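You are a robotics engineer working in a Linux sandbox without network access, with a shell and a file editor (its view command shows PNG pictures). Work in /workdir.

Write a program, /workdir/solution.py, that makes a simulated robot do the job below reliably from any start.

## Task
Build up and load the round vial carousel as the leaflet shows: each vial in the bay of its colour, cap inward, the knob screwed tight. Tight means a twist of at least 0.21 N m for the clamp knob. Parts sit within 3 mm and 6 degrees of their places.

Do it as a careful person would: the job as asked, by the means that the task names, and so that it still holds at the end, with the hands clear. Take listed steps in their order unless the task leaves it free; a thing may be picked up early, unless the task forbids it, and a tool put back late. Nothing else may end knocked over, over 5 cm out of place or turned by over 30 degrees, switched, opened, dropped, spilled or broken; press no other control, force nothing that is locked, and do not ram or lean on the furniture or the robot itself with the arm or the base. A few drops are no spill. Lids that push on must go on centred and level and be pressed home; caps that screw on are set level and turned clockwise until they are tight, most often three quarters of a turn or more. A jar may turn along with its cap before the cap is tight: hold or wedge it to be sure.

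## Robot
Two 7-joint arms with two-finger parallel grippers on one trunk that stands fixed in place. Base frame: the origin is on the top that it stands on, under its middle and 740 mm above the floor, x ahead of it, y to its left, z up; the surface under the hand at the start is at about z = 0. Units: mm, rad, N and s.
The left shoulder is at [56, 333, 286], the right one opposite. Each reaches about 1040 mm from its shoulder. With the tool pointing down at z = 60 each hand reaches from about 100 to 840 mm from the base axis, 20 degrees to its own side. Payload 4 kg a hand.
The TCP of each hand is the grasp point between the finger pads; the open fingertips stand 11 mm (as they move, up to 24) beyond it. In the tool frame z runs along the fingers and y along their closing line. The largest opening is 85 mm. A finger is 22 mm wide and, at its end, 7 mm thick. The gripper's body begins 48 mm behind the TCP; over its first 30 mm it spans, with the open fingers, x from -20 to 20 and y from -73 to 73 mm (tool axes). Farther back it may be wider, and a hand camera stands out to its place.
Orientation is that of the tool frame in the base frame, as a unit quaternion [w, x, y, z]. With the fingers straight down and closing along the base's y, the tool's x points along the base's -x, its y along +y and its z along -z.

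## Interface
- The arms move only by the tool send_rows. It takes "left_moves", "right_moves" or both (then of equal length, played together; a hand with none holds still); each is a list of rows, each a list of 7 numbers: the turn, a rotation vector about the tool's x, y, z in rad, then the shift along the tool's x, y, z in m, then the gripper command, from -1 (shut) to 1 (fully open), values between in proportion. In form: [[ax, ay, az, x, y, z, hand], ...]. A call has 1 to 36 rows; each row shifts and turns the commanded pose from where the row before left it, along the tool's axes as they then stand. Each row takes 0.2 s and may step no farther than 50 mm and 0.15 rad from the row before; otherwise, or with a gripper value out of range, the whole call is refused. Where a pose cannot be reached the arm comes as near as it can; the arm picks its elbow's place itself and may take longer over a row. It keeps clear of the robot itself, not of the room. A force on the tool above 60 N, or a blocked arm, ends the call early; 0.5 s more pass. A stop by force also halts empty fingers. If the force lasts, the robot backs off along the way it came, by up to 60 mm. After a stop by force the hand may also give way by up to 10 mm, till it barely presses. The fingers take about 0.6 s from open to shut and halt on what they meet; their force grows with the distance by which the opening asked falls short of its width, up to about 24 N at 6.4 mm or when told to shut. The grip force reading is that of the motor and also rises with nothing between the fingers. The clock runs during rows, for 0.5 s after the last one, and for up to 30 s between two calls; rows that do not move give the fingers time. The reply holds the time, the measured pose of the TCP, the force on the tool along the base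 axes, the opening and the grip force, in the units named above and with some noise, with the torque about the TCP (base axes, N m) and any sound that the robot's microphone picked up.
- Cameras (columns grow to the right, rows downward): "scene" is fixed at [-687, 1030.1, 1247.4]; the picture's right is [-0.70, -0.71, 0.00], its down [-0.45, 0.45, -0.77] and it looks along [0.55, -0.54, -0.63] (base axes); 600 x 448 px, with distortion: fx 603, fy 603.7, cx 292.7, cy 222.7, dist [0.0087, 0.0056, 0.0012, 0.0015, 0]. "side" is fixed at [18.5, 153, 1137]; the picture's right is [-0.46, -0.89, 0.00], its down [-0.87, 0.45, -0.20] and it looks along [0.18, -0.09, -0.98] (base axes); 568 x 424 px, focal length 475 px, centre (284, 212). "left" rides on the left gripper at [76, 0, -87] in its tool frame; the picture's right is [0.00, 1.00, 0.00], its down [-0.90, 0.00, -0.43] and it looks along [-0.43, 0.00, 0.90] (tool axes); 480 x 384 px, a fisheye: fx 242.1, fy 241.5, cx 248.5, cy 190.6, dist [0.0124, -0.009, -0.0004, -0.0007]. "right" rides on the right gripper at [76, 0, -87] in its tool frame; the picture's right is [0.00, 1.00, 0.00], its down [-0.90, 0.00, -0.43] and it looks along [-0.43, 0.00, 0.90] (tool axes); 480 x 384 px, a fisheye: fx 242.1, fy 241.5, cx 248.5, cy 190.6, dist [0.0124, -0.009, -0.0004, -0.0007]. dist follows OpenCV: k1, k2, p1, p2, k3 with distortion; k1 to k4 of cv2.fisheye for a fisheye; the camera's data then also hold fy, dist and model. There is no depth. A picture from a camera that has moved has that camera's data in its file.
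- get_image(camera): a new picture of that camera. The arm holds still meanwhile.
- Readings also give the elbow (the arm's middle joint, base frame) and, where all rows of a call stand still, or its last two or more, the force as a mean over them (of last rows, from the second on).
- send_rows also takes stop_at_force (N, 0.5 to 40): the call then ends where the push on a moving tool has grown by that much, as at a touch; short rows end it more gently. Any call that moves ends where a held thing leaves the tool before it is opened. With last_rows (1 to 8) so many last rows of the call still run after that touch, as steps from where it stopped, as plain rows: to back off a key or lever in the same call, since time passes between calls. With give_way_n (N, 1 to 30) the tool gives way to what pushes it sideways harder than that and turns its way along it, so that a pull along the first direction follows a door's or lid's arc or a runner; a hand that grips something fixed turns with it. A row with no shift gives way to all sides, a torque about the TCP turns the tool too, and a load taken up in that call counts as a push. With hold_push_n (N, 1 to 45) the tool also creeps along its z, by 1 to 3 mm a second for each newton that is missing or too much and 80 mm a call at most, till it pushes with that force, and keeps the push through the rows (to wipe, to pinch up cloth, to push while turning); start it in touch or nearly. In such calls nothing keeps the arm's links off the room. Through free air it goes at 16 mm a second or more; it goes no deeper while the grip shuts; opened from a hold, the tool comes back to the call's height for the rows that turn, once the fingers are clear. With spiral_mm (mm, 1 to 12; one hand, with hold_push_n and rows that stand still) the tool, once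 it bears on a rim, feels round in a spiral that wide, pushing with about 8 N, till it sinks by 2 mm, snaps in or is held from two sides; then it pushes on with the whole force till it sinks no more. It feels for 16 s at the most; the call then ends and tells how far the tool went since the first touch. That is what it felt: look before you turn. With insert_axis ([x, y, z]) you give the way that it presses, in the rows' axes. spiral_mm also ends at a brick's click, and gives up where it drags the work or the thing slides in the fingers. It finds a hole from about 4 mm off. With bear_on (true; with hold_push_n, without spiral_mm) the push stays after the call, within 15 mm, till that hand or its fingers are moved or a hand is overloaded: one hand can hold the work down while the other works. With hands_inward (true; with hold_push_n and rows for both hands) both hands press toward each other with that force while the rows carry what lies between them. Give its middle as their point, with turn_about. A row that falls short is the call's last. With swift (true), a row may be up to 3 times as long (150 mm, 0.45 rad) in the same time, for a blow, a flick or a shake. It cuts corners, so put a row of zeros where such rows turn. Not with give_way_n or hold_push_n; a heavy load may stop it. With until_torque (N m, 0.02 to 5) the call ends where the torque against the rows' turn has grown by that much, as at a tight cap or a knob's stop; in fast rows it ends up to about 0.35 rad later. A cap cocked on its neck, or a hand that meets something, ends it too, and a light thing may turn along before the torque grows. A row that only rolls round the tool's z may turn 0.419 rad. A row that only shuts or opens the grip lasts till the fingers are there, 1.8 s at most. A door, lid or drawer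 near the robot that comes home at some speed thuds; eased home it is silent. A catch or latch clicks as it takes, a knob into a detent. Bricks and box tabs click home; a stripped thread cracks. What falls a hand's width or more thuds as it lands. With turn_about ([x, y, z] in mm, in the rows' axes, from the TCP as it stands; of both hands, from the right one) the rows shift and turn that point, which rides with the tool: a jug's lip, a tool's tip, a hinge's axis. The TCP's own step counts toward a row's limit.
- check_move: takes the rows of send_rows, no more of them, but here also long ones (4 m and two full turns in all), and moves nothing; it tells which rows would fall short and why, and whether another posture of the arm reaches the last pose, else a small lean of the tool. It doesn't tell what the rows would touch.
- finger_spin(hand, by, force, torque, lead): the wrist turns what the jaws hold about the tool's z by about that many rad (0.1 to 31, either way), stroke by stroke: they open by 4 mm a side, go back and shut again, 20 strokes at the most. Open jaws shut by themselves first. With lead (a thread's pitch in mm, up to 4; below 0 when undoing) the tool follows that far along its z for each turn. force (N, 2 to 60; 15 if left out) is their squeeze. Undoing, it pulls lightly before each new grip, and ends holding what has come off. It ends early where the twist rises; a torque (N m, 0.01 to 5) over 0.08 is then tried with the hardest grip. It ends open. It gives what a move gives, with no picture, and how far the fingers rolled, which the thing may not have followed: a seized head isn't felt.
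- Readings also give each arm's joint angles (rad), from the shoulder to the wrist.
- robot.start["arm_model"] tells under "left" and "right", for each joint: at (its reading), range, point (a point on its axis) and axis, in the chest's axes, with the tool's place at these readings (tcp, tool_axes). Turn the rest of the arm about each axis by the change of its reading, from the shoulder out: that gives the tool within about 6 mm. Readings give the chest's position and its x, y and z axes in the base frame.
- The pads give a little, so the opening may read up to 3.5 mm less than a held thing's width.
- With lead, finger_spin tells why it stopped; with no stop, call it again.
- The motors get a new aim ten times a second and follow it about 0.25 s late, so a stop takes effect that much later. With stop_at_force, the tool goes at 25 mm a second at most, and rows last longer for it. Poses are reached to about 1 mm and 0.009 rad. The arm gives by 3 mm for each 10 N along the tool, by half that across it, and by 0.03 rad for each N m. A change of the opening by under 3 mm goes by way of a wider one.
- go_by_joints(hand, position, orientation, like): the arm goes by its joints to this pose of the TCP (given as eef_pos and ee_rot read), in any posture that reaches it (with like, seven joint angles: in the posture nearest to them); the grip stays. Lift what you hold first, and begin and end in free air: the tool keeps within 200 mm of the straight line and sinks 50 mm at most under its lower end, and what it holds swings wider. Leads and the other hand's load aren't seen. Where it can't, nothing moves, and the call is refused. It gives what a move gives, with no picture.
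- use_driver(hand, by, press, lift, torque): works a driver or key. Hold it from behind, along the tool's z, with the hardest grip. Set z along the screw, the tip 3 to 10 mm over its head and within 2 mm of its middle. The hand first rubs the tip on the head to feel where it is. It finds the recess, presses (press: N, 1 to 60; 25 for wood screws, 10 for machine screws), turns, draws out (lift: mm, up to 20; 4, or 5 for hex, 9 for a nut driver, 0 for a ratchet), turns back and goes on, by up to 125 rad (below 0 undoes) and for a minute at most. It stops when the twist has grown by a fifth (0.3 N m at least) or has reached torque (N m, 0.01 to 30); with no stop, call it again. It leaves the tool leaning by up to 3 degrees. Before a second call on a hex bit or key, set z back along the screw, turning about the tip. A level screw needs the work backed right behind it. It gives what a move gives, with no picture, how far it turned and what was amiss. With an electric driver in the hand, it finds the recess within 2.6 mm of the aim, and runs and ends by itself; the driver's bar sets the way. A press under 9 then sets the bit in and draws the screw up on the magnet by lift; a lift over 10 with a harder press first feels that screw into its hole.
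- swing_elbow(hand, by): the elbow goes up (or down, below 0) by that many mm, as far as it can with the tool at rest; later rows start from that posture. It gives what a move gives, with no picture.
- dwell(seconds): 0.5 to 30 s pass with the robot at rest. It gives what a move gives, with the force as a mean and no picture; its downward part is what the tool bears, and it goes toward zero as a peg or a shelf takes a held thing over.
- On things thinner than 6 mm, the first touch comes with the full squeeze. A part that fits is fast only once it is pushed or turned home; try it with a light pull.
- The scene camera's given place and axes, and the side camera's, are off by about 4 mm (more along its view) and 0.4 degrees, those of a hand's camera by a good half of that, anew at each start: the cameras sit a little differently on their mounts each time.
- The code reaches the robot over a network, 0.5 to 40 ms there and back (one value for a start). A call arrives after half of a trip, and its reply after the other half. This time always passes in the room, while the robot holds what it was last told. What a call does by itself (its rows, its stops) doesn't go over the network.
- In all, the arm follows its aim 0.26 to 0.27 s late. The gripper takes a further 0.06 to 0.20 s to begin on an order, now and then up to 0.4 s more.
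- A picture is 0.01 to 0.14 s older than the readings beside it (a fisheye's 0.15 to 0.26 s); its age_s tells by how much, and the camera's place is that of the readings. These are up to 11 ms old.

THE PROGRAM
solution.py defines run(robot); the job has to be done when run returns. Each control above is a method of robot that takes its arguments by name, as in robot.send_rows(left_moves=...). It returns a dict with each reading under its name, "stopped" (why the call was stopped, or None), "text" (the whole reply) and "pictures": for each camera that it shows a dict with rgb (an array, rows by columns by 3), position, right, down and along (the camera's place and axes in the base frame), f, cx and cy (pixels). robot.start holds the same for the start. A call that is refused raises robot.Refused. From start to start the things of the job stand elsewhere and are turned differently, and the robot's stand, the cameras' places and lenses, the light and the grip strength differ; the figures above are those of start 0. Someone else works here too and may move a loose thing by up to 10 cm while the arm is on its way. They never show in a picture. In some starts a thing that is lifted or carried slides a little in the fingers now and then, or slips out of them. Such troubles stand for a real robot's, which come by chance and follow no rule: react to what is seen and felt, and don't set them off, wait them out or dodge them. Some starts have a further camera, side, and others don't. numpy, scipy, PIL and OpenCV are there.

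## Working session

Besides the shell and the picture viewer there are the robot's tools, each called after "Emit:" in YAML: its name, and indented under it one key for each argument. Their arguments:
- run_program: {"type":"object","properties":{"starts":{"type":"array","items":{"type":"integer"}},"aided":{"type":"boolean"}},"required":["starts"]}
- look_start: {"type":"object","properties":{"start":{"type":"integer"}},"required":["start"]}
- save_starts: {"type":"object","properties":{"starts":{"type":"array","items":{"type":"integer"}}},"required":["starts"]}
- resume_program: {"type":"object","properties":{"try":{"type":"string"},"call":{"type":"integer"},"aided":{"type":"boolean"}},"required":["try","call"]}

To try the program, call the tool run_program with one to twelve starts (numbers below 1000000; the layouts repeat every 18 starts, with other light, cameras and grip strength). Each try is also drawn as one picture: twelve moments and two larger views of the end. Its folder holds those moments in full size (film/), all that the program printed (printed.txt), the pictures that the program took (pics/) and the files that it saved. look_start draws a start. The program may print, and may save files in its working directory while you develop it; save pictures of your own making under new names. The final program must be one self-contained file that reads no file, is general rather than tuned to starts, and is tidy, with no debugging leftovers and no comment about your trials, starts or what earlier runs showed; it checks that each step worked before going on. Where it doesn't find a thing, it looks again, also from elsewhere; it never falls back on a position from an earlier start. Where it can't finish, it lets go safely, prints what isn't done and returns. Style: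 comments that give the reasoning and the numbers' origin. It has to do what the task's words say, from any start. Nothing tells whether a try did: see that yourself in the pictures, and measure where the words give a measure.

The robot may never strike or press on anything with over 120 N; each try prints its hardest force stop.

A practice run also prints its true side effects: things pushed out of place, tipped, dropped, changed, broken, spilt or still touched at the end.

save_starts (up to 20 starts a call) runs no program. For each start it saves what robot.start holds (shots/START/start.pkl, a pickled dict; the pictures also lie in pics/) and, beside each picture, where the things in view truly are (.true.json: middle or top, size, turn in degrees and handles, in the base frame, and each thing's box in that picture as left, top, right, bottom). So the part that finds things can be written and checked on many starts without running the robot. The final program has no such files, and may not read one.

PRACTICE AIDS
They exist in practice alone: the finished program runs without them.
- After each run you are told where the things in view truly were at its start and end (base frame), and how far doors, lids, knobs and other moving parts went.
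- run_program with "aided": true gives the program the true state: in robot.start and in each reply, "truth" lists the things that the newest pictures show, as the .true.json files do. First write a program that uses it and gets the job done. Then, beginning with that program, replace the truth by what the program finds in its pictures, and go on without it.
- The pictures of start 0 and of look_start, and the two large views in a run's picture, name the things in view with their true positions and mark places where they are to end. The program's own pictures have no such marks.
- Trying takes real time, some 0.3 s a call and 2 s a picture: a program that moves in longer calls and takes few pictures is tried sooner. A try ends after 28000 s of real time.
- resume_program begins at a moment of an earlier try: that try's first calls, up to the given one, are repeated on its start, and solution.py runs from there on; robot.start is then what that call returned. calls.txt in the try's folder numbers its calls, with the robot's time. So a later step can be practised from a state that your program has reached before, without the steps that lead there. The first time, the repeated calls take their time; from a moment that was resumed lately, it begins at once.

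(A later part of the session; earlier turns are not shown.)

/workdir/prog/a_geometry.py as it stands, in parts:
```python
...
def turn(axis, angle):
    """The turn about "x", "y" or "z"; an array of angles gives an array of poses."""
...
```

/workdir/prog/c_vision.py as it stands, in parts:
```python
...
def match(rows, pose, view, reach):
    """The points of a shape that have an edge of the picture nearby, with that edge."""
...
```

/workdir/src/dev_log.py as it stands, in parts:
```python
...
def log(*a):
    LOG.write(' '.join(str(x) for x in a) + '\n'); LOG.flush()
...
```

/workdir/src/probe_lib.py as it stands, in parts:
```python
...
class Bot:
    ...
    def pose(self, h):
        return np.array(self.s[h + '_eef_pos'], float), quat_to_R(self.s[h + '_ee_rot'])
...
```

Emit:
run_program:
  starts: [0,1,2]

```text
start 0: the program ran to its end; ended at 1246 s after 574 calls; force stops 0; side effects: none; picture: runs/017_start0/film.png
truly, at the start (base frame, mm): bay fin middle [232.0, 361.0, 22.0], turned -91.0 degrees; bay fin middle [266.0, 360.0, 22.0], turned -91.0 degrees; bay fin middle [300.0, 360.0, 22.0], turned -91.0 degrees; bay fin middle [334.0, 360.0, 22.0], turned -91.0 degrees; bay fin middle [368.0, 359.0, 22.0], turned -91.0 degrees; bay fin middle [402.0, 359.0, 22.0], turned -91.0 degrees; bay fin middle [436.0, 358.0, 22.0], turned -91.0 degrees; bay fin middle [470.0, 358.0, 22.0], turned -91.0 degrees; end stop middle [159.0, 86.0, 17.0], turned 151.0 degrees; end stop middle [330.0, 270.0, 17.0], turned 22.0 degrees; end stop middle [583.0, 383.0, 17.0], turned 68.0 degrees; end stop middle [144.0, 258.0, 17.0], turned 120.0 degrees; orange cap vial middle [272.0, -244.0, 27.0], turned 156.0 degrees; purple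 cap vial middle [179.0, -202.0, 27.0], turned -24.0 degrees; teal cap vial middle [318.0, -264.0, 27.0], turned 156.0 degrees; pink cap vial middle [225.0, -222.0, 27.0], turned -24.0 degrees
truly, at the end (base frame, mm): bay fin middle [253.0, 92.0, 43.0], turned -176.0 degrees; bay fin middle [254.0, 23.0, 38.0], turned -177.0 degrees; bay fin middle [380.0, 163.0, 38.0], turned 93.0 degrees; bay fin middle [312.0, 159.0, 38.0], turned 93.0 degrees; bay fin middle [324.0, -38.0, 38.0], turned -87.0 degrees; bay fin middle [391.0, -35.0, 38.0], turned -87.0 degrees; bay fin middle [452.0, 34.0, 38.0], turned 3.0 degrees; bay fin middle [448.0, 101.0, 38.0], turned 3.0 degrees; end stop middle [358.0, -68.0, 38.0], turned -87.0 degrees; end stop middle [481.0, 69.0, 38.0], turned 3.0 degrees; end stop middle [222.0, 55.0, 38.0], turned -176.0 degrees; end stop middle [345.0, 192.0, 38.0], turned 93.0 degrees; orange cap vial middle [355.0, -27.0, 39.0], turned 3.0 degrees; purple cap vial middle [441.0, 68.0, 39.0], turned -87.0 degrees; teal cap vial middle [347.0, 153.0, 39.0], turned -177.0 degrees; pink cap vial middle [261.0, 57.0, 39.0], turned 93.0 degrees
[195] Trouble: the fin at the pink bay would not go in
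calls 574 robot time 1246 real 1836

start 1: the program ran to its end; ended at 125 s after 50 calls; force stops 0; side effects: none; picture: runs/017_start1/film.png
truly, at the start (base frame, mm): bay fin middle [233.0, 356.0, 22.0], turned -90.0 degrees; bay fin middle [267.0, 356.0, 22.0], turned -90.0 degrees; bay fin middle [301.0, 356.0, 22.0], turned -90.0 degrees; bay fin middle [335.0, 356.0, 22.0], turned -90.0 degrees; bay fin middle [369.0, 356.0, 22.0], turned -90.0 degrees; bay fin middle [403.0, 356.0, 22.0], turned -90.0 degrees; bay fin middle [437.0, 356.0, 22.0], turned -90.0 degrees; bay fin middle [471.0, 356.0, 22.0], turned -90.0 degrees; end stop middle [114.0, 207.0, 17.0], turned -8.0 degrees; end stop middle [319.0, 252.0, 17.0], turned -26.0 degrees; end stop middle [542.0, 356.0, 17.0], turned 28.0 degrees; end stop middle [373.0, 255.0, 17.0], turned -16.0 degrees; orange cap vial middle [302.0, -273.0, 27.0], turned -176.0 degrees; purple cap vial middle [200.0, -279.0, 27.0], turned 4.0 degrees; teal cap vial middle [352.0, -269.0, 27.0], turned -176.0 degrees; pink cap vial middle [250.0, -276.0, 27.0], turned 4.0 degrees
truly, at the end (base frame, mm): bay fin middle [233.0, 356.0, 22.0], turned -90.0 degrees; bay fin middle [267.0, 356.0, 22.0], turned -90.0 degrees; bay fin middle [301.0, 356.0, 22.0], turned -90.0 degrees; bay fin middle [335.0, 356.0, 22.0], turned -90.0 degrees; bay fin middle [346.0, 18.0, 33.0], turned -95.0 degrees; bay fin middle [403.0, 356.0, 22.0], turned -90.0 degrees; bay fin middle [437.0, 356.0, 22.0], turned -90.0 degrees; bay fin middle [471.0, 356.0, 22.0], turned -90.0 degrees; end stop middle [114.0, 207.0, 17.0], turned -8.0 degrees; end stop middle [319.0, 252.0, 17.0], turned -26.0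 degrees; end stop middle [542.0, 356.0, 17.0], turned 28.0 degrees; end stop middle [373.0, 255.0, 17.0], turned -16.0 degrees; orange cap vial middle [302.0, -273.0, 27.0], turned -176.0 degrees; purple cap vial middle [200.0, -279.0, 27.0], turned 4.0 degrees; teal cap vial middle [352.0, -269.0, 27.0], turned -176.0 degrees; pink cap vial middle [250.0, -276.0, 27.0], turned 4.0 degrees
[49] Trouble: the left arm did not arrive: stopped (left hand): the held thing left the tool; the commanded pose is now the measured one
[50] Trouble: the fin slipped out of the fingers
calls 50 robot time 125 real 166

start 2: the program ran to its end; ended at 851 s after 448 calls; force stops 0; side effects: vt stop2 is still touched; picture: runs/017_start2/film.png
truly, at the start (base frame, mm): bay fin middle [233.0, 437.0, 22.0], turned -88.0 degrees; bay fin middle [267.0, 439.0, 22.0], turned -88.0 degrees; bay fin middle [301.0, 440.0, 22.0], turned -88.0 degrees; bay fin middle [335.0, 442.0, 22.0], turned -88.0 degrees; bay fin middle [369.0, 443.0, 22.0], turned -88.0 degrees; bay fin middle [403.0, 444.0, 22.0], turned -88.0 degrees; bay fin middle [437.0, 446.0, 22.0], turned -88.0 degrees; bay fin middle [471.0, 447.0, 22.0], turned -88.0 degrees; end stop middle [544.0, 451.0, 17.0], turned -161.0 degrees; end stop middle [398.0, 345.0, 17.0], turned 84.0 degrees; end stop middle [133.0, 422.0, 17.0], turned -117.0 degrees; end stop middle [495.0, 355.0, 17.0], turned -82.0 degrees; orange cap vial middle [271.0, -145.0, 27.0], turned 161.0 degrees; purple cap vial middle [174.0, -111.0, 27.0], turned -19.0 degrees; teal cap vial middle [318.0, -162.0, 27.0], turned 161.0 degrees; pink cap vial middle [221.0, -128.0, 27.0], turned -19.0 degrees
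truly, at the end (base frame, mm): bay fin middle [250.0, 184.0, 38.0], turned -172.0 degrees; bay fin middle [307.0, 258.0, 38.0], turned 97.0 degrees; bay fin middle [259.0, 118.0, 38.0], turned -173.0 degrees; bay fin middle [372.0, 266.0, 38.0], turned 98.0 degrees; bay fin middle [332.0, 61.0, 38.0], turned -82.0 degrees; bay fin middle [397.0, 70.0, 38.0], turned -82.0 degrees; bay fin middle [455.0, 144.0, 38.0], turned 8.0 degrees; bay fin middle [446.0, 210.0, 38.0], turned 8.0 degrees; end stop middle [481.0, 181.0, 38.0], turned -173.0 degrees; end stop middle [335.0, 292.0, 38.0], turned 98.0 degrees; end stop middle [133.0, 423.0, 83.0], turned -116.0 degrees; end stop middle [369.0, 35.0, 38.0], turned 98.0 degrees; orange cap vial middle [271.0, -145.0, 27.0], turned 161.0 degrees; purple cap vial middle [174.0, -111.0, 27.0], turned -19.0 degrees; teal cap vial middle [318.0, -162.0, 27.0], turned 161.0 degrees; pink cap vial middle [221.0, -128.0, 27.0], turned -19.0 degrees
[61] Trouble: the fin at the purple bay would not go in
[194] Trouble: the fin at the teal bay would not go in
[331] Trouble: the end stop at the orange bay would not go in
[362] Trouble: the end stop at the orange bay would not go in
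[425] Trouble: go_by_joints was refused: it found no way there; nothing moved
[448] Trouble: go_by_joints was refused: it found no way there; nothing moved
[448] Trouble: the right arm has no free way
calls 448 robot time 851 real 1138
```

```bash
cd /workdir && ls runs/017_start0 && sed -n 1,200p runs/017_start0/log.txt | cut -c1-420
```

```text
calls.txt
film
film.png
log.txt
pics
printed.txt
shots.pkl
solution.py
states.pkl
   #1 t4 go_by_joints {} p[398.  321.3 297.1] F[1.2 0.4 0.1] w85.2 g0.1
   #2 t6 go_by_joints {} p[382.9 326.6 347.2] F[-0.5  0.7  1. ] w85.2 g0.1
   #3 t10 go_by_joints {} p[208.2 584.5 257.7] F[-0.4  1.  -0.7] w85.2 g0.1
   #4 t11 go_by_joints {} p[378.8  61.9 147.6] F[0.  0.  0.2] w85.2 g0.1
   #5 t11 get_image {'camera': 'right'} 
   #6 t13 go_by_joints {} p[ 530.6 -142.5  236.9] F[ 0.2 -0.4 -0.3] w85.2 g0.0
   #7 t13 get_image {'camera': 'right'} 
   #8 t16 go_by_joints {} p[ 414.7 -217.4  236.1] F[-1.6 -0.1 -0.4] w85.2 g0.0
   #9 t16 get_image {'camera': 'right'} 
   #10 t18 go_by_joints {} p[361.8  36.  147.3] F[0.3 0.5 0.2] w85.2 g0.1
   #11 t18 get_image {'camera': 'right'} 
   #12 t25 go_by_joints {} p[142.  -42.1 236.2] F[ 0.8 -0.2  0.5] w85.2 g0.0
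   #13 t25 get_image {'camera': 'right'} 
   #14 t28 go_by_joints {} p[ 206.8 -244.9  229. ] F[-0.5  0.2 -0.4] w85.2 g0.1
   #15 t28 get_image {'camera': 'right'} 
   #16 t30 go_by_joints {} p[324.7  50.9 147.6] F[0.3 0.  0.2] w85.2 g0.0
   #17 t30 get_image {'camera': 'right'} 
   #18 t34 go_by_joints {} p[ 443.  -345.9  214.6] F[-0.2  0.8 -0.3] w85.2 g0.1
   #19 t38 go_by_joints {} p[ 207.9 -584.3  257.8] F[-0.4 -0.4 -0.3] w85.2 g0.0
   #20 t39 go_by_joints {} p[191.4 555.6 204.5] F[ 0.  -0.1 -0.5] w85.2 g0.1
   #21 t42 go_by_joints {} p[396. 390. 185.] F[-0.8  0.3 -0.6] w85.2 g0.0
   #22 t45 go_by_joints {} p[381.1  63.5 147.9] F[-0.3 -0.1  0.8] w85.2 g0.1
   #23 t45 get_image {'camera': 'left'} 
   #24 t46 go_by_joints {} p[ 208.4 -584.2  257.6] F[-0.2 -0.8  1. ] w85.2 g0.1
   #25 t48 go_by_joints {} p[532.2 268.1 236.2] F[-0.7  0.3  0.3] w85.2 g0.1
   #26 t48 get_image {'camera': 'left'} 
   #27 t49 go_by_joints {} p[ 208.4 -584.2  257.6] F[-0.2  0.7  0.9] w85.2 g0.1
   #28 t52 go_by_joints {} p[416.3 343.  236. ] F[-1.2  1.  -0.8] w85.2 g0.1
   #29 t52 get_image {'camera': 'left'} 
   #30 t53 go_by_joints {} p[ 208.4 -584.2  257.6] F[-0.6  0.5  0.6] w85.2 g0.1
   #31 t56 go_by_joints {} p[363.7  89.8 147.9] F[-0.9 -0.5  0.1] w85.2 g0.0
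   #32 t56 get_image {'camera': 'left'} 
   #33 t57 go_by_joints {} p[ 208.4 -584.2  257.6] F[0.2 0.  0.1] w85.2 g0.0
   #34 t63 go_by_joints {} p[143.9 167.9 236.7] F[-0.4 -1.  -0.4] w85.2 g0.0
   #35 t63 get_image {'camera': 'left'} 
   #36 t64 go_by_joints {} p[ 208.4 -584.2  257.5] F[-0.3 -0.1 -0.7] w85.2 g0.1
   #37 t68 go_by_joints {} p[208.2 370.5 228.9] F[-0.5 -0.2 -1. ] w85.2 g0.1
   #38 t68 get_image {'camera': 'left'} 
   #39 t69 go_by_joints {} p[ 208.4 -584.1  257.5] F[-0.6 -1.  -0.3] w85.2 g0.1
   #40 t72 go_by_joints {} p[327.3  74.3 148.1] F[-0.2  0.  -0.1] w85.2 g0.1
   #41 t72 get_image {'camera': 'left'} 
STOCK 21 leaflet[539.6 125.2   0.    4. ] rack[350.6 360.    0.   89.5] fin[469.5 358.    5.  -90.7] fin[435.3 357.7   5.  -90.1] fin[401.9 359.7   5.  -90.4] fin[367.7 357.5   5.  -90. ] fin[334.  360.5   5.  -90.4] fin[299.8 359.7   5.  -90.8] fin[266.  360.2   5.  -90.9] fin[232.  360.3   5.  -91. ] purple vial[ 181.7 -202.6   12.  -113.5] teal vial[ 320.4 -264.5   12.  -113.9] pink vial[ 227.1 -223.3   12.  -113.
STATE 41 t72 Move(fin[469.5 358.    5.  -90.7] (1, 0, 0) cost 0.4 -> fin at the purple bay)
> take  left fin[469.5 358.    5.  -90.7] [  2.    0.   37.1 180. ]
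   #42 t101 go_by_joints {} p[ 208.3 -584.3  257.5] F[ 0.7 -0.4  0. ] w85.2 g0.1
   #43 t103 send_rows {'left_moves': 3} p[327.4  74.4 148.1] F[ 0.1 -0.4 -0.3] w16.8 g0.0
   #44 t107 go_by_joints {} p[469.3 356.7 112.1] F[ 1.4  0.5 -0.4] w16.8 g0.1
   #45 t107 get_image {'camera': 'left'} 
< locate fin [469.5 358.    5.  -90.7] = ([469.2 358.    5.  -91. ] 0.83) cpu0.0
   #46 t107 check_move {'left_moves': 6} 
   #47 t108 send_rows {'left_moves': 3} p[467.7 356.7  69.5] F[-0.2  0.5  0. ] w16.8 g0.1
   #48 t109 send_rows {'left_moves': 1} p[469.2 356.   68.6] F[ 0.2 -0.1  0.8] w16.8 g0.1
   #49 t111 send_rows {'left_moves': 6, 'stop_at_force': 6} p[469.6 354.2  42.3] F[-0.1 -0.4 -0.5] w16.8 g0.1
   #50 t112 send_rows {'left_moves': 1} p[469.5 355.9  42.4] F[-0.1 -0.7  0.6] w16.8 g0.0
   #51 t113 send_rows {'left_moves': 3} p[469.5 355.9  42.3] F[-0.3  0.6  0. ] w3.0 g18.6
   #52 t114 send_rows {'left_moves': 4} p[469.3 357.   54.1] F[ 0.7  0.1 -0.8] w3.0 g19.1
   #53 t116 send_rows {'left_moves': 4} p[470.1 356.2 101.9] F[0.1 0.1 0.2] w3.0 g18.7
> fit  left fin at the purple bay 0.00
   #54 t128 go_by_joints {} p[452.5  95.  103.7] F[-0.1  0.1 -0.4] w3.0 g19.5
   #55 t128 get_image {'camera': 'left'} 
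  see_disc True [351.8  62.7   0.   -0.1]
> lower  left [450.8  95.5  21.1  -0.1] 31.10
   #56 t130 send_rows {'left_moves': 4, 'stop_at_force': 6} p[452.7  96.3  70.3] F[ 0.6  0.  -0.5] w3.0 g19.2
   #57 t131 send_rows {'left_moves': 1} p[453.9  95.   71.2] F[-0.9 -0.4  0.3] w3.0 g19.5
   #58 t131 send_rows {'left_moves': 1} p[452.6  95.9  73.2] F[ 0.4 -0.5 -0.3] w3.0 g19.1
   #59 t132 send_rows {'left_moves': 1} p[452.8  95.9  70.4] F[-0.4  0.2 -0.9] w3.0 g19.4
   #60 t135 send_rows {'left_moves': 11, 'stop_at_force': 4} p[453.3  95.4  58.1] F[0.4 0.6 0.7] w3.0 g18.9 | left joints allow a turn about the tool's z of: [1.396, -6.283] | stopped in row 11 (left hand): the force on the tool changed by as much as was asked; the commanded pose now lies on the row's line, as far along as the tool got
< lower = True cpu0.0
> let_go  left
   #61 t136 send_rows {'left_moves': 3} p[452.9  95.   58.4] F[ 0.  -0.5 -0.4] w10.7 g0.1
   #62 t138 send_rows {'left_moves': 5} p[451.2  94.3  83. ] F[-0.8  0.4 -0.5] w10.7 g0.0
   #63 t139 send_rows {'left_moves': 3} p[452.3  93.6 129.5] F[-0.1  0.   0.1] w10.7 g0.1
   #64 t139 get_image {'camera': 'left'} 
  see_disc True [350.9  63.3   0.   -0.2]
< locate fin [450.   96.   21.1  -0.2] = ([450.4  97.7  21.1  -0.2] 0.32) cpu0.0
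STATE 64 t139 Move(fin[367.7 357.5   5.  -90. ] (1, 0, 0) cost 0.5 -> fin at the orange bay)
> take  left fin[367.7 357.5   5.  -90. ] [  2.    0.   37.1 180. ]
   #65 t142 go_by_joints {} p[ 208.2 -584.3  257.5] F[ 0.   0.3 -0.1] w85.2 g0.1
   #66 t144 send_rows {'left_moves': 3} p[452.4  93.5 129.3] F[0.6 0.4 0. ] w17.0 g0.1
   #67 t156 go_by_joints {} p[368.  355.2 112.4] F[ 0.2 -0.6  0.6] w17.0 g0.0
   #68 t156 get_image {'camera': 'left'} 
< locate fin [367.7 357.5   5.  -90. ] = ([367.3 359.6   5.  -90.9] 0.80) cpu0.0
   #69 t156 check_move {'left_moves': 6} 
   #70 t157 send_rows {'left_moves': 3} p[367.3 358.2  68.3] F[1.  0.  0.2] w17.0 g0.0
   #71 t159 send_rows {'left_moves': 6, 'stop_at_force': 6} p[367.2 358.6  41.1] F[ 0.  -1.1 -0.2] w17.0 g0.1
   #72 t160 send_rows {'left_moves': 1} p[367.2 357.   43.4] F[0.1 0.6 0.5] w17.0 g0.0
   #73 t160 send_rows {'left_moves': 1} p[367.2 357.   42.4] F[-0.6  0.2  0.4] w17.0 g0.0
   #74 t161 send_rows {'left_moves': 1} p[366.5 357.7  42.4] F[0.9 0.8 0.4] w17.0 g0.0
   #75 t163 send_rows {'left_moves': 3} p[366.9 357.8  42.4] F[0.6 0.5 0.1] w2.9 g19.1
   #76 t164 send_rows {'left_moves': 4} p[367.  358.6  53.7] F[-0.7  0.7 -0.9] w2.9 g19.2
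   #77 t165 send_rows {'left_moves': 4} p[367.  357.9 102.9] F[-0.2  0.7  0.3] w2.9 g19.1
> fit  left fin at the orange bay 0.00
   #78 t170 go_by_joints {} p[317.  -37.5 163.2] F[ 0.3 -0.1 -0.5] w2.9 g19.1
   #79 t171 go_by_joints {} p[317.3 -37.5 103.4] F[ 0.2  0.1 -1.2] w2.9 g19.4
   #80 t171 get_image {'camera': 'left'} 
  see_disc True [351.8  63.1   0.   -0.1]
> lower  left [318.6 -35.8  21.1 -90.1] 31.10
   #81 t173 send_rows {'left_moves': 4, 'stop_at_force': 6} p[318.7 -39.   69.9] F[-0.3 -0.5 -0.3] w2.9 g19.4
   #82 t174 send_rows {'left_moves': 1} p[318.6 -37.   72.2] F[ 0.1  0.9 -0.8] w2.9 g19.0
   #83 t174 send_rows {'left_moves': 1} p[318.7 -37.2  72.3] F[-0.1 -0.5 -0.4] w2.9 g19.2
   #84 t175 send_rows {'left_moves': 1} p[319.5 -38.   72. ] F[-0.3  0.7 -0.6] w2.9 g19.5
   #85 t177 send_rows {'left_moves': 11, 'stop_at_force': 4} p[318.4 -37.5  67. ] F[ 1.1 -0.8 -1. ] w2.9 g19.2 | left joints allow a turn about the tool's z of: [6.283, -1.571] | stopped in row 6 (left hand): the force on the tool changed by as much as was asked; the commanded pose now lies on the row's line, as far along as the tool got
   #86 t194 send_rows {'left_moves': 4, 'hold_push_n': 8, 'spiral_mm': 2.5} p[321.6 -36.7  57.4] F[-2.4  2.5  8.2] w3.2 g19.1 | left joints allow a turn about the tool's z of: [6.283, -1.571] | the left tool went since the first touch: [2.5, 0.9, -0.8]
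< lower = True cpu0.0
> let_go  left
   #87 t196 send_rows {'left_moves': 3} p[321.5 -36.7  57.4] F[-0.2 -0.1 -0.4] w10.8 g0.1
   #88 t198 send_rows {'left_moves': 5} p[321.6 -36.7  79.3] F[-0.5 -0.2  0.4] w10.8 g0.1
   #89 t199 send_rows {'left_moves': 3} p[321.3 -36.3 123.5] F[-0.2  0.2 -0.8] w10.8 g0.1
   #90 t199 get_image {'camera': 'left'} 
  see_disc True [352.3  64.5   0.    1. ]
< locate fin [321.1 -35.1  21.1 -89. ] = ([320.8 -36.2  21.1 -90.1] 0.47) cpu0.0
STATE 90 t199 Move(fin[435.3 357.7   5.  -90.1] (1, 0, 0) cost 0.5 -> fin at the purple bay)
> take  left fin[435.3 357.7   5.  -90.1] [  2.    0.   37.1 180. ]
   #91 t202 go_by_joints {} p[ 208.2 -584.2  257.5] F[-0.1 -0.1 -0.1] w85.2 g0.0
   #92 t203 send_rows {'left_moves': 3} p[321.4 -36.3 123.4] F[0.5 0.3 0.8] w16.7 g0.1
   #93 t207 go_by_joints {} p[435.2 355.9 112.8] F[ 0.9 -0.2  0.4] w16.7 g0.1
   #94 t207 get_image {'camera': 'left'} 
< locate fin [435.3 357.7   5.  -90.1] = ([435.3 358.4   5.  -91. ] 0.87) cpu0.0
   #95 t207 check_move {'left_moves': 6} 
   #96 t208 send_rows {'left_moves': 3} p[434.8 354.7  67.5] F[ 0.1 -0.1 -0.2] w16.7 g0.0
   #97 t209 send_rows {'left_moves': 1} p[436.  356.5  70.2] F[-0.1  0.4  0.2] w16.7 g0.0
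   #98 t210 send_rows {'left_moves': 1} p[435.5 357.1  68.9] F[ 0.1 -0.6 -0.4] w16.7 g0.1
   #99 t210 send_rows {'left_moves': 1} p[435.5 357.2  70.2] F[-0.2  0.  -0.1] w16.7 g0.0
   #100 t212 send_rows {'left_moves': 6, 'stop_at_force': 6} p[435.4 356.7  43.3] F[-0.1  0.   0.5] w16.7 g0.1
   #101 t213 send_rows {'left_moves': 3} p[435.4 356.7  43.4] F[ 0.7 -0.8 -0.1] w2.6 g19.0
   #102 t215 send_rows {'left_moves': 4} p[435.  357.2  54.8] F[ 0.4  0.7 -0.8] w2.6 g19.6
   #103 t216 send_rows {'left_moves': 4} p[436.2 357.3 104.2] F[0.2 0.  0.3] w2.6 g19.8
> fit  left fin at the purple bay 0.00
   #104 t230 go_by_joints {} p[453.6  33.2 164.3] F[ 0.1  0.  -0.1] w2.6 g18.9
   #105 t231 go_by_joints {} p[453.9  33.4 103.6] F[-1.3  0.7 -0.1] w2.6 g18.9
   #106 t231 get_image {'camera': 'left'} 
  see_disc True [352.8  63.3   0.    1. ]
> lower  left [452.3  32.   21.1   1. ] 31.10
   #107 t233 send_rows {'left_moves': 4, 'stop_at_force': 6} p[452.4  31.5  71.6] F[-0.1  0.  -0.5] w2.6 g18.8
   #108 t234 send_rows {'left_moves': 1} p[454.8  31.3  72.9] F[-0.3  0.4 -0.5] w2.6 g18.9
   #109 t235 send_rows {'left_moves': 1} p[455.4  32.3  71.5] F[ 0.3  0.5 -0.8] w2.6 g19.8
   #110 t235 send_rows {'left_moves': 1} p[452.8  31.7  72.6] F[-0.1 -0.1 -1.1] w2.6 g18.9
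   #111 t238 send_rows {'left_moves': 11, 'stop_at_force': 4} p[453.5  32.5  59.3] F[0.1 0.2 0.1] w2.6 g19.2 | left joints allow a turn about the tool's z of: [1.396, -6.283] | stopped in row 11 (left hand): the force on the tool changed by as much as was asked; the commanded pose now lies on the row's line, as far along as the tool got
< lower = True cpu0.0
> let_go  left
   #112 t240 send_rows {'left_moves': 3} p[453.3  32.6  59.2] F[ 0.  -0.8 -0.4] w10.9 g0.1
   #113 t241 send_rows {'left_moves': 5} p[453.6  33.4  85.4] F[ 0.2  0.  -0.6] w10.9 g0.1
   #114 t242 send_rows {'left_moves': 3} p[453.1  32.5 131.1] F[-0.8 -0.2 -0.8] w10.9 g0.0
   #115 t242 get_image {'camera': 'left'} 
  see_disc True [351.1  63.9   0.    1.1]
< locate fin [450.7  32.8  21.1   1.1] = ([450.2  32.2  21.1   0.5] 0.44) cpu0.0
STATE 115 t242 Move(fin[401.9 359.7   5.  -90.4] (1, 0, 0) cost 0.0 -> fin at the orange bay)
> take  left fin[401.9 359.7   5.  -90.4] [  2.    0.   37.1 180. ]
   #116 t245 go_by_joints {} p[ 208.2 -584.2  257.5] F[ 0.9 -0.3  0.3] w85.2 g0.0
   #117 t246 send_rows {'left_moves': 3} p[453.6  32.2 131.2] F[-0.9  0.7  0.4] w16.6 g0.1
   #118 t258 go_by_joints {} p[401.6 357.2 112.3] F[ 0.7  0.2 -0.1] w16.6 g0.0
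   #119 t258 get_image {'camera': 'left'} 
< locate fin [401.9 359.7   5.  -90.4] = ([401.1 358.8   5.  -90.9] 0.85) cpu0.0
   #120 t258 check_move {'left_moves': 6} 
   #121 t260 send_rows {'left_moves': 3} p[401.2 357.5  68.3] F[ 0.  -1.5  0. ] w16.6 g0.0
   #122 t260 send_rows {'left_moves': 1} p[401.6 356.7  69.4] F[ 0.3  0.1 -0.4] w16.6 g0.0
   #123 t262 send_rows {'left_moves': 6, 'stop_at_force': 6} p[400.5 356.4  42.2] F[ 0.2 -0.7  0.2] w16.6 g0.0
   #124 t263 send_rows {'left_moves': 1} p[401.5 356.5  42.2] F[-0.8 -0.9  0.1] w16.6 g0.0
   #125 t264 send_rows {'left_moves': 3} p[401.1 356.5  42.2] F[1.1 0.2 0.8] w2.6 g19.6
   #126 t266 send_rows {'left_moves': 4} p[401.6 356.7  55. ] F[ 0.1  0.8 -1.4] w2.6 g19.1
   #127 t267 send_rows {'left_moves': 4} p[401.7 355.2 106. ] F[ 1.1 -0.5  0.2] w2.6 g19.1
> fit  left fin at the orange bay 0.00
   #128 t271 go_by_joints {} p[386.  -37.1 163.1] F[ 0.4 -0.6  0.6] w2.6 g19.2
   #129 t272 go_by_joints {} p[386.3 -37.1 103.1] F[ 0.6 -0.1 -0.7] w2.6 g19.5
   #130 t272 get_image {'camera': 'left'} 
  see_disc True [353.   63.6   0.    1. ]
> lower  left [387.6 -34.8  21.1 -89. ] 31.10
   #131 t274 send_rows {'left_moves': 4, 'stop_at_force': 6} p[387.5 -38.   71.1] F[ 0.3 -0.5 -1.3] w2.6 g18.8
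   #132 t275 send_rows {'left_moves': 1} p[388.3 -37.2  70.6] F[-0.5  0.9 -1.3] w2.6 g19.1
   #133 t276 send_rows {'left_moves': 1} p[388.  -37.1  71.5] F[0.3 0.2 0. ] w2.6 g19.1
   #134 t276 send_rows {'left_moves': 1} p[387.  -36.3  71.5] F[ 0.1  0.3 -0.1] w2.6 g19.1
   #135 t279 send_rows {'left_moves': 11, 'stop_at_force': 4} p[387.1 -36.8  58.2] F[ 1.1 -0.6  0.6] w3.2 g18.8 | left joints allow a turn about the tool's z of: [6.283, -1.571] | stopped in row 11 (left hand): the force on the tool changed by as much as was asked; the commanded pose now lies on the row's line, as far along as the tool got
< lower = True cpu0.0
> let_go  left
   #136 t281 send_rows {'left_moves': 3} p[386.5 -35.8  58.2] F[0.6 0.4 0. ] w10.7 g0.0
   #137 t282 send_rows {'left_moves': 5} p[386.6 -35.9  81.8] F[ 0.5 -0.4  0.5] w10.7 g0.1
   #138 t283 send_rows {'left_moves': 3} p[384.4 -36.  127.1] F[ 0.4  0.4 -0.2] w10.7 g0.2
   #139 t283 get_image {'camera': 'left'} 
  see_disc True [353.   63.7   0.    0.9]
< locate fin [387.6 -34.7  21.1 -89.1] = ([386.9 -31.7  21.1 -88.8] 0.46) cpu0.0
STATE 139 t283 Move(fin[232.  360.3   5.  -91. ] (0, 0, 0) cost 0.4 -> fin at the pink bay)
> take  right fin[232.  360.3   5.  -91. ] [  2.    0.   37.1 180. ]
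   #140 t288 go_by_joints {} p[274.5  88.7 347. ] F[-0.6 -0.2 -0.2] w10.7 g0.1
   #141 t291 go_by_joints {} p[370.8 361.5 301.1] F[-0.2 -0.4  0.1] w10.7 g0.0
   #142 t294 go_by_joints {} p[207.8 584.9 257.3] F[0.5 0.6 0.1] w10.7 g0.0
   #143 t295 send_rows {'right_moves': 3} p[ 208.2 -584.2  257.5] F[ 0.2  0.4 -0.3] w16.9 g0.0
   #144 t299 go_by_joints {} p[ 605.  -246.9  243.2] F[ 1.  -0.4 -0.6] w16.9 g0.1
   #145 t302 go_by_joints {} p[536.9 107.3 188.2] F[ 0.  -0.2  0.3] w16.9 g0.1
   #146 t304 go_by_joints {} p[231.8 357.5 111.9] F[ 0.  -0.1 -0.4] w16.9 g0.1
   #147 t304 get_image {'camera': 'right'} 
< locate fin [232.  360.3   5.  -91. ] = ([231.6 361.7   5.  -90.9] 0.79) cpu0.0
   #148 t304 check_move {'right_moves': 6} 
   #149 t306 send_rows {'right_moves': 3} p[230.7 360.3  67.9] F[ 0.1  0.3 -0.2] w16.9 g0.1
   #150 t306 send_rows {'right_moves': 1} p[232.5 359.8  69.5] F[ 0.1 -0.4  0.3] w16.9 g0.1
   #151 t307 send_rows {'right_moves': 1} p[231.4 359.   69.1] F[-0.3  0.6 -0.3] w16.9 g0.1
   #152 t308 send_rows {'right_moves': 1} p[231.5 359.1  69.1] F[-0.1  0.3  0.3] w16.9 g0.1
   #153 t310 send_rows {'right_moves': 6, 'stop_at_force': 6} p[233.5 360.6  43.4] F[0.2 0.2 0.5] w16.9 g0.1
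   #154 t310 send_rows {'right_moves': 1} p[230.6 359.2  41.9] F[0.2 0.6 0.3] w16.9 g0.0
   #155 t311 send_rows {'right_moves': 1} p[231.5 359.8  41.9] F[ 0.1 -0.6  0.7] w16.9 g0.1
   #156 t312 send_rows {'right_moves': 1} p[230.8 359.2  41.7] F[ 0.3 -0.9  0.2] w16.9 g0.0
```

View /workdir/runs/017_start0/film.png

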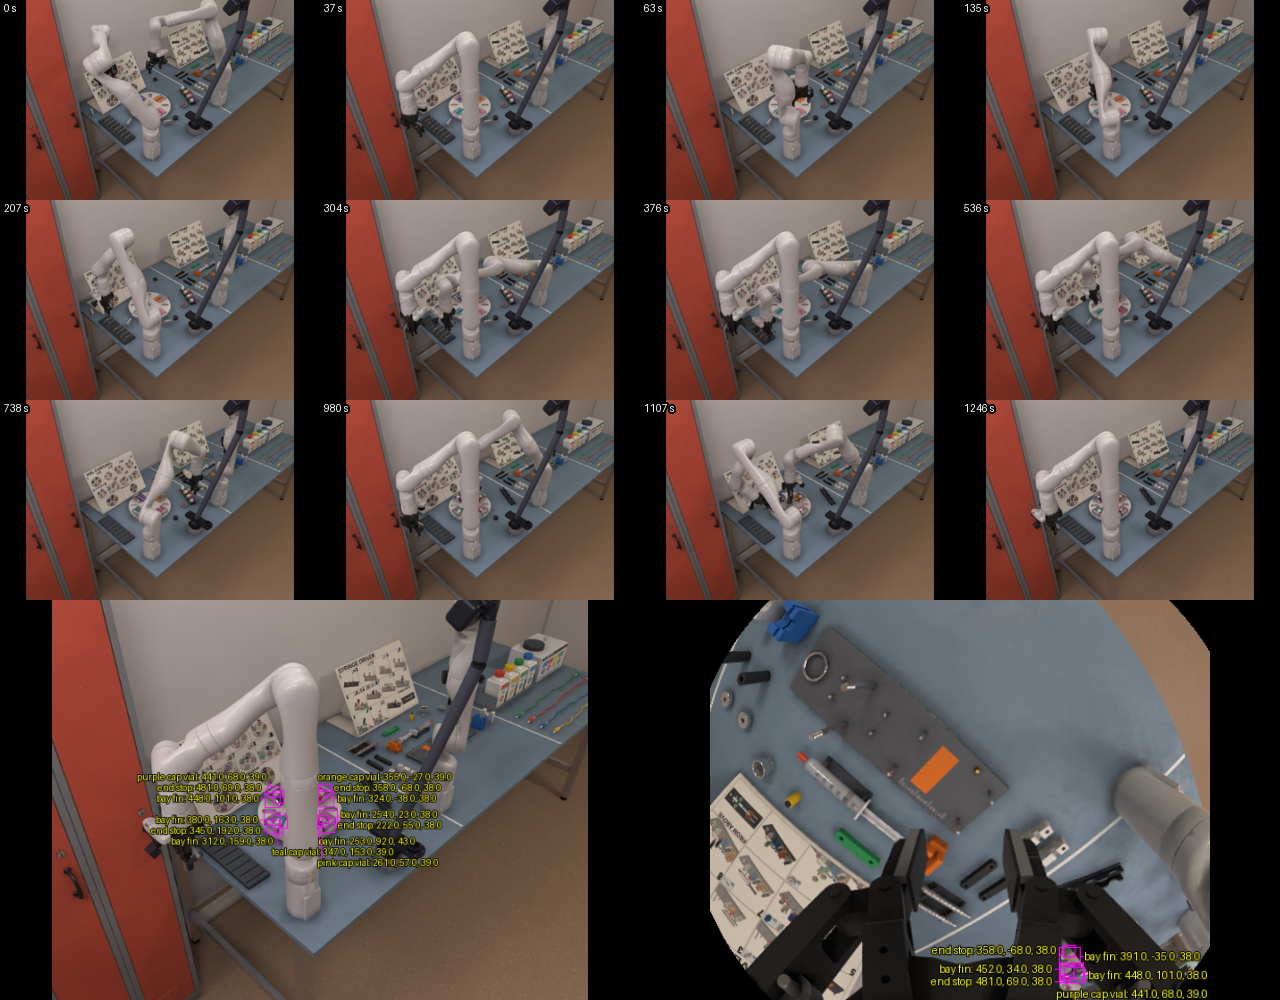

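```bash
cd /workdir && cat > lg.sh <<'EOF'
#!/bin/bash
# lg.sh run start from to : condensed log between calls
awk -v a=${3:-0} -v b=${4:-99999} '{ if (match($0,/^   #[0-9]+/)) n=substr($0,5,RLENGTH-4)+0; if (n>=a && n<=b) print }' runs/$(printf %03d $1)_start$2/log.txt | grep -v "get_image\|check_move" | sed -e "s/| [a-z]* joints allow a turn[^|]*//" -e "s/; the commanded pose.*//" -e "s/the force on the tool changed by as much as was asked/TOUCH/" -e "s/'left_moves': /L/; s/'right_moves': /R/; s/send_rows //; s/'stop_at_force': /f/; s/'hold_push_n': /push/; s/'spiral_mm': /sp/; s/go_by_joints {}/go/; s/ cpu.*//; s/stopped in row/row/; s/([a-z]* hand): //" | tr -s ' ' | cut -c1-${W:-230}
EOF
chmod +x lg.sh; ./lg.sh 17 0 157 245
```

```text
 #157 t313 {R3} p[231. 359.2 41.8] F[ 0.2 0.9 -0.1] w2.6 g19.3
 #158 t315 {R3} p[230.3 359.3 53.7] F[ 0. -0.5 -0.2] w2.6 g19.0
 #159 t316 {R4} p[229.4 358.8 102.7] F[ 0.2 0.2 -0.6] w2.6 g19.2
> fit right fin at the pink bay 0.00
 #160 t320 go p[251.1 95.1 102.6] F[ 0.3 0.7 -0.4] w2.6 g19.1
 see_disc True [354.7 63.7 0. 1.1]
> lower right [ 255.1 94.8 21.1 -178.9] 31.10
 #162 t322 {R4, f6} p[253.1 94.8 70.3] F[-1.1 0.2 -0.7] w2.6 g18.9
 #163 t323 {R1} p[251.9 95.4 71.5] F[ 0.3 -0.8 -0.3] w2.6 g18.8
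 #164 t324 {R1} p[251.9 93.6 70.4] F[-0.3 0.3 -0.3] w2.6 g18.8
 #165 t325 {R1} p[252.8 94.4 71.3] F[ 0.5 1. -0.7] w2.6 g18.7
 #166 t326 {R11, f4} p[253.4 95.4 67.7] F[ 0.6 -0.2 1.2] w2.6 g19.5 | row 4 TOUCH
 #167 t329 {R4, push8, sp2.5} p[251.8 94.8 61.4] F[-0.9 0.4 1. ] w2.6 g19.1 | the right tool went since the first touch: [-1.5, -0.5, -5.9] | row 4 it sank and bears again, or is held from two sides
< lower = False
 #168 t331 {R6} p[252.4 93.9 102.8] F[ 1.4 0.1 -0.6] w2.6 g19.0
 see_disc True [355.4 63.9 0. 1.2]
> lower right [ 255.8 94.8 21.1 -178.8] 31.10
 #170 t333 {R4, f6} p[252.7 95.3 69.5] F[ 0.6 0.5 -1.6] w2.6 g19.4
 #171 t334 {R1} p[253.8 96. 71.4] F[ 0.6 0. -0.4] w2.6 g19.7
 #172 t334 {R1} p[253.5 94.2 71.1] F[-0.1 -0.3 0.3] w2.6 g19.0
 #173 t335 {R1} p[252.2 94.3 70.9] F[-0.7 0.6 -0.7] w2.6 g19.2
 #174 t337 {R11, f4} p[252.2 94.6 62.2] F[ 0.2 -0.5 -0.4] w2.6 g19.0 | row 8 TOUCH
 #175 t338 {R4, push8} p[251.8 94.5 61.1] F[-2.8 -0.6 6.2] w2.6 g18.7 
< lower = False
 #176 t340 {R6} p[253.8 93.7 99.6] F[0.5 0.6 0.4] w2.6 g19.3
 see_disc True [354.6 63.4 0. 1.4]
> lower right [ 254.8 93.9 21.1 -178.6] 31.10
 #178 t342 {R4, f6} p[254. 92.9 70.8] F[-0.1 0.1 1. ] w2.6 g19.1 | row 4 TOUCH
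< lower = False
 #179 t344 {R4} p[254.2 93.2 102.5] F[-0.1 -0.6 -0.4] w2.6 g18.8
 see_disc True [354.8 63.7 0. 1.4]
> lower right [ 255. 94.2 21.1 -178.6] 31.10
 #181 t345 {R4, f6} p[251. 93.3 71.3] F[ 0.4 -0.9 -1.6] w2.6 g18.9
 #182 t346 {R1} p[253. 94.2 70.1] F[ 0.9 0.1 -0.6] w2.6 g19.0
 #183 t347 {R1} p[252.3 95. 70.8] F[-0.8 0.5 -0.4] w2.6 g19.0
 #184 t348 {R1} p[251.6 94.1 70.4] F[ 0.5 -0.6 -0.4] w2.6 g19.0
 #185 t350 {R11, f4} p[252.8 93.8 61.3] F[-0.1 1. 0.3] w2.6 g18.6 | row 9 TOUCH
 #186 t351 {R4, push8} p[252.7 94. 60.9] F[-0.9 -0.5 8.2] w2.6 g19.1 
< lower = False
 #187 t353 {R6} p[253. 93.2 99.5] F[ 0.3 -0.1 0.7] w2.6 g19.1
 see_disc True [354.8 63.6 0. 1.9]
> lower right [ 254.8 93.3 21.1 -178.1] 31.10
 #189 t355 {R4, f6} p[251.4 92.9 67.6] F[ 0.4 1.7 -0.9] w2.6 g18.8
 #190 t356 {R1} p[252.6 92.6 70.5] F[-0.1 0.8 -1. ] w2.6 g19.0
 #191 t356 {R1} p[252.5 92.9 70.4] F[-0.1 -0.7 -0.9] w2.6 g19.2
 #192 t357 {R1} p[253.5 93.5 70. ] F[-0.4 -0.2 -0.7] w2.6 g19.2
 #193 t359 {R11, f4} p[252.2 94.2 61.3] F[-0.3 -0.2 0.7] w2.6 g19.4 | row 9 TOUCH
 #194 t361 {R4, push8} p[252.2 94.3 61. ] F[-1.9 -2.9 7.2] w2.6 g19.4 
< lower = False
 #195 t362 {R6} p[254.6 93. 99.5] F[-0.6 0.5 -0.4] w2.6 g19.2
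PRINT Trouble: the fin at the pink bay would not go in
> set_down right [231.6 361.7 5. -90.9] 14.00
 #196 t367 go p[231.8 359.1 102.7] F[-0.4 -0.6 -0.7] w2.6 g19.2
> lower right [231.6 361.7 5. -90.9] 14.00
 #197 t370 {R7, f6} p[231.9 359.2 52.8] F[-0.7 -0.4 -0.2] w2.6 g19.1
 #198 t370 {R1} p[232.4 359.3 53.4] F[ 0.5 -0.7 -0.1] w2.6 g19.2
 #199 t371 {R1} p[230.8 359.2 53.6] F[-0.2 0.8 -1. ] w2.6 g19.4
 #200 t372 {R1} p[232.7 359.6 54. ] F[0.9 0.8 0.3] w2.6 g19.2
 #201 t374 {R10, f4} p[231.2 358.9 45. ] F[-0.4 -0.7 1. ] w2.6 g18.4 | row 10 TOUCH
 #202 t376 {R4, push8} p[231.4 359.7 44. ] F[-0.2 -2.3 6.1] w2.6 g19.2 
< lower = False
> let_go right
 #203 t377 {R3} p[231.4 359.5 44.1] F[ 0. -0.3 0.3] w11.0 g0.1
 #204 t379 {R5} p[230.7 358.7 62.7] F[ 0.8 -0.2 -0.4] w11.0 g0.0
 #205 t380 {R3} p[230.9 360.1 109.3] F[ 0.5 -0.2 0.6] w11.0 g0.0
STATE 205 t380 Move(fin[231.4 362.1 5. -91. ] (0, 2, 0) cost 0.7 -> fin at the pink bay)
> take right fin[231.4 362.1 5. -91. ] [ 5. 0. 38.8 180. ]
 #206 t382 {R3} p[231.2 360. 109.1] F[-0.7 -0.9 -0.2] w17.0 g0.1
 #207 t385 go p[230.9 343.6 113.2] F[0.2 0.3 0.3] w17.0 g0.1
< locate fin [231.4 362.1 5. -91. ] = ([232.6 360.3 5. -91.1] 0.80)
 #210 t386 {R3} p[232.1 350.4 71.2] F[0. 0. 0.3] w17.0 g0.1
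 #211 t388 {R6, f6} p[233. 355.4 44.1] F[0. 0. 0.5] w17.0 g0.0
 #212 t389 {R3} p[232.5 355.5 44.4] F[-1.5 -0.3 1.3] w2.8 g19.0
 #213 t390 {R3} p[233.1 355.2 56.9] F[-0.4 -0.4 0.2] w2.8 g19.5
 #214 t392 {R4} p[229.8 354.6 104.9] F[-0.7 0.1 -1.5] w2.8 g18.8
> fit right fin at the pink bay 0.00
 #215 t397 go p[249.8 92.7 105.2] F[ 0.2 0. -0.1] w2.8 g18.9
 see_disc True [354.5 62.5 0. 1.3]
> lower right [ 254.7 93.2 21.1 -178.7] 31.10
 #217 t399 {R4, f6} p[248.7 92.8 72.6] F[-0.1 -0.4 -0.2] w2.8 g19.6
 #218 t400 {R1} p[249.5 93.3 73.8] F[ 0.8 -0.2 -0.8] w2.8 g18.7
 #219 t401 {R1} p[250.2 92.7 73.2] F[-0.6 0.4 -1.3] w2.8 g18.8
 #220 t402 {R1} p[250.2 92.8 73.2] F[ 0.2 0.3 -1. ] w2.8 g19.1
 #221 t404 {R11, f4} p[250.5 93.6 62.8] F[-0.1 -0.5 -0.3] w2.8 g18.9 | row 11 TOUCH
 #222 t405 {R4, push8} p[249.9 94. 61.4] F[-1.4 -0.8 5.6] w2.8 g19.0 
< lower = True
> let_go right
 #223 t407 {R3} p[249.9 93.8 61.4] F[-0.4 0.4 0.7] w11.0 g0.2
 #224 t409 {R5} p[244.9 93.5 82.4] F[0.3 0.3 0.6] w11.0 g0.0
 #225 t410 {R4} p[234.5 94.2 127.7] F[-0.9 -0.3 0.8] w11.0 g0.1
 see_disc True [354.9 64.6 0. 1.8]
< locate fin [ 254.9 94.5 21.1 -178.2] = ([ 257.4 98.1 21.1 -178.5] 0.51)
STATE 226 t410 Move(fin[334. 360.5 5. -90.4] (0, 1, 1) cost 0.8 -> fin at the teal bay)
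> take right fin[334. 360.5 5. -90.4] [ 5. -0. 38.8 -0. ]
 #227 t412 {R3} p[234.5 93.9 127. ] F[ 0. -0.6 0.2] w16.8 g0.1
 #228 t416 go p[333.9 341.3 112.4] F[ 0.1 -1. -1.1] w16.8 g0.2
< locate fin [334. 360.5 5. -90.4] = ([335. 358.8 5. -90.4] 0.71)
 #231 t418 {R3} p[335.5 348.6 71.4] F[ 0. -0.2 0.2] w16.8 g0.1
 #232 t419 {R6, f6} p[334. 354.5 43.7] F[ 0.1 0.5 -0.6] w16.8 g0.0
 #233 t420 {R1} p[334.9 353.7 43.6] F[-1. -0.6 -0.6] w16.8 g0.0
 #234 t422 {R3} p[335.2 353. 43.7] F[-1.2 1.1 0.2] w2.9 g19.4
 #235 t423 {R3} p[336.5 353.7 55.4] F[-0.1 0. -0.4] w2.9 g18.7
 #236 t424 {R4} p[337.1 352.1 104.1] F[ 0.2 0.4 -0.7] w2.9 g19.1
> fit right fin at the teal bay 0.00
 #237 t434 go p[318.2 167.5 104.8] F[ 0.9 -0.2 0.1] w2.9 g18.6
 see_disc True [354. 64.3 0. 1.7]
> lower right [318.2 162.3 21.1 91.7] 31.10
 #239 t436 {R4, f6} p[319.3 167.5 74.5] F[ 0. -1. -1.4] w2.9 g19.1
 #240 t437 {R1} p[318.4 168. 71.8] F[ 0.6 -0.6 -0.9] w2.9 g18.8
 #241 t437 {R1} p[317.7 167.4 72.9] F[ 0.1 -0.5 0.3] w2.9 g18.9
 #242 t438 {R1} p[317. 168.2 72.6] F[ 0. -0.7 0. ] w2.9 g19.1
 #243 t440 {R11, f4} p[316.4 168. 68.4] F[0.2 0.7 0.6] w2.9 g18.7 | row 6 TOUCH
 #244 t458 {R4, push8, sp2.5} p[316.3 166.4 58.1] F[-0.6 2.2 6.8] w3.1 g19.0 | the right tool went since the first touch: [0.5, -1.3, -1.2]
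< lower = True
> let_go right
 #245 t460 {R3} p[316.3 166.4 58.1] F[ 0.5 0.2 -0.3] w11.0 g0.1
```

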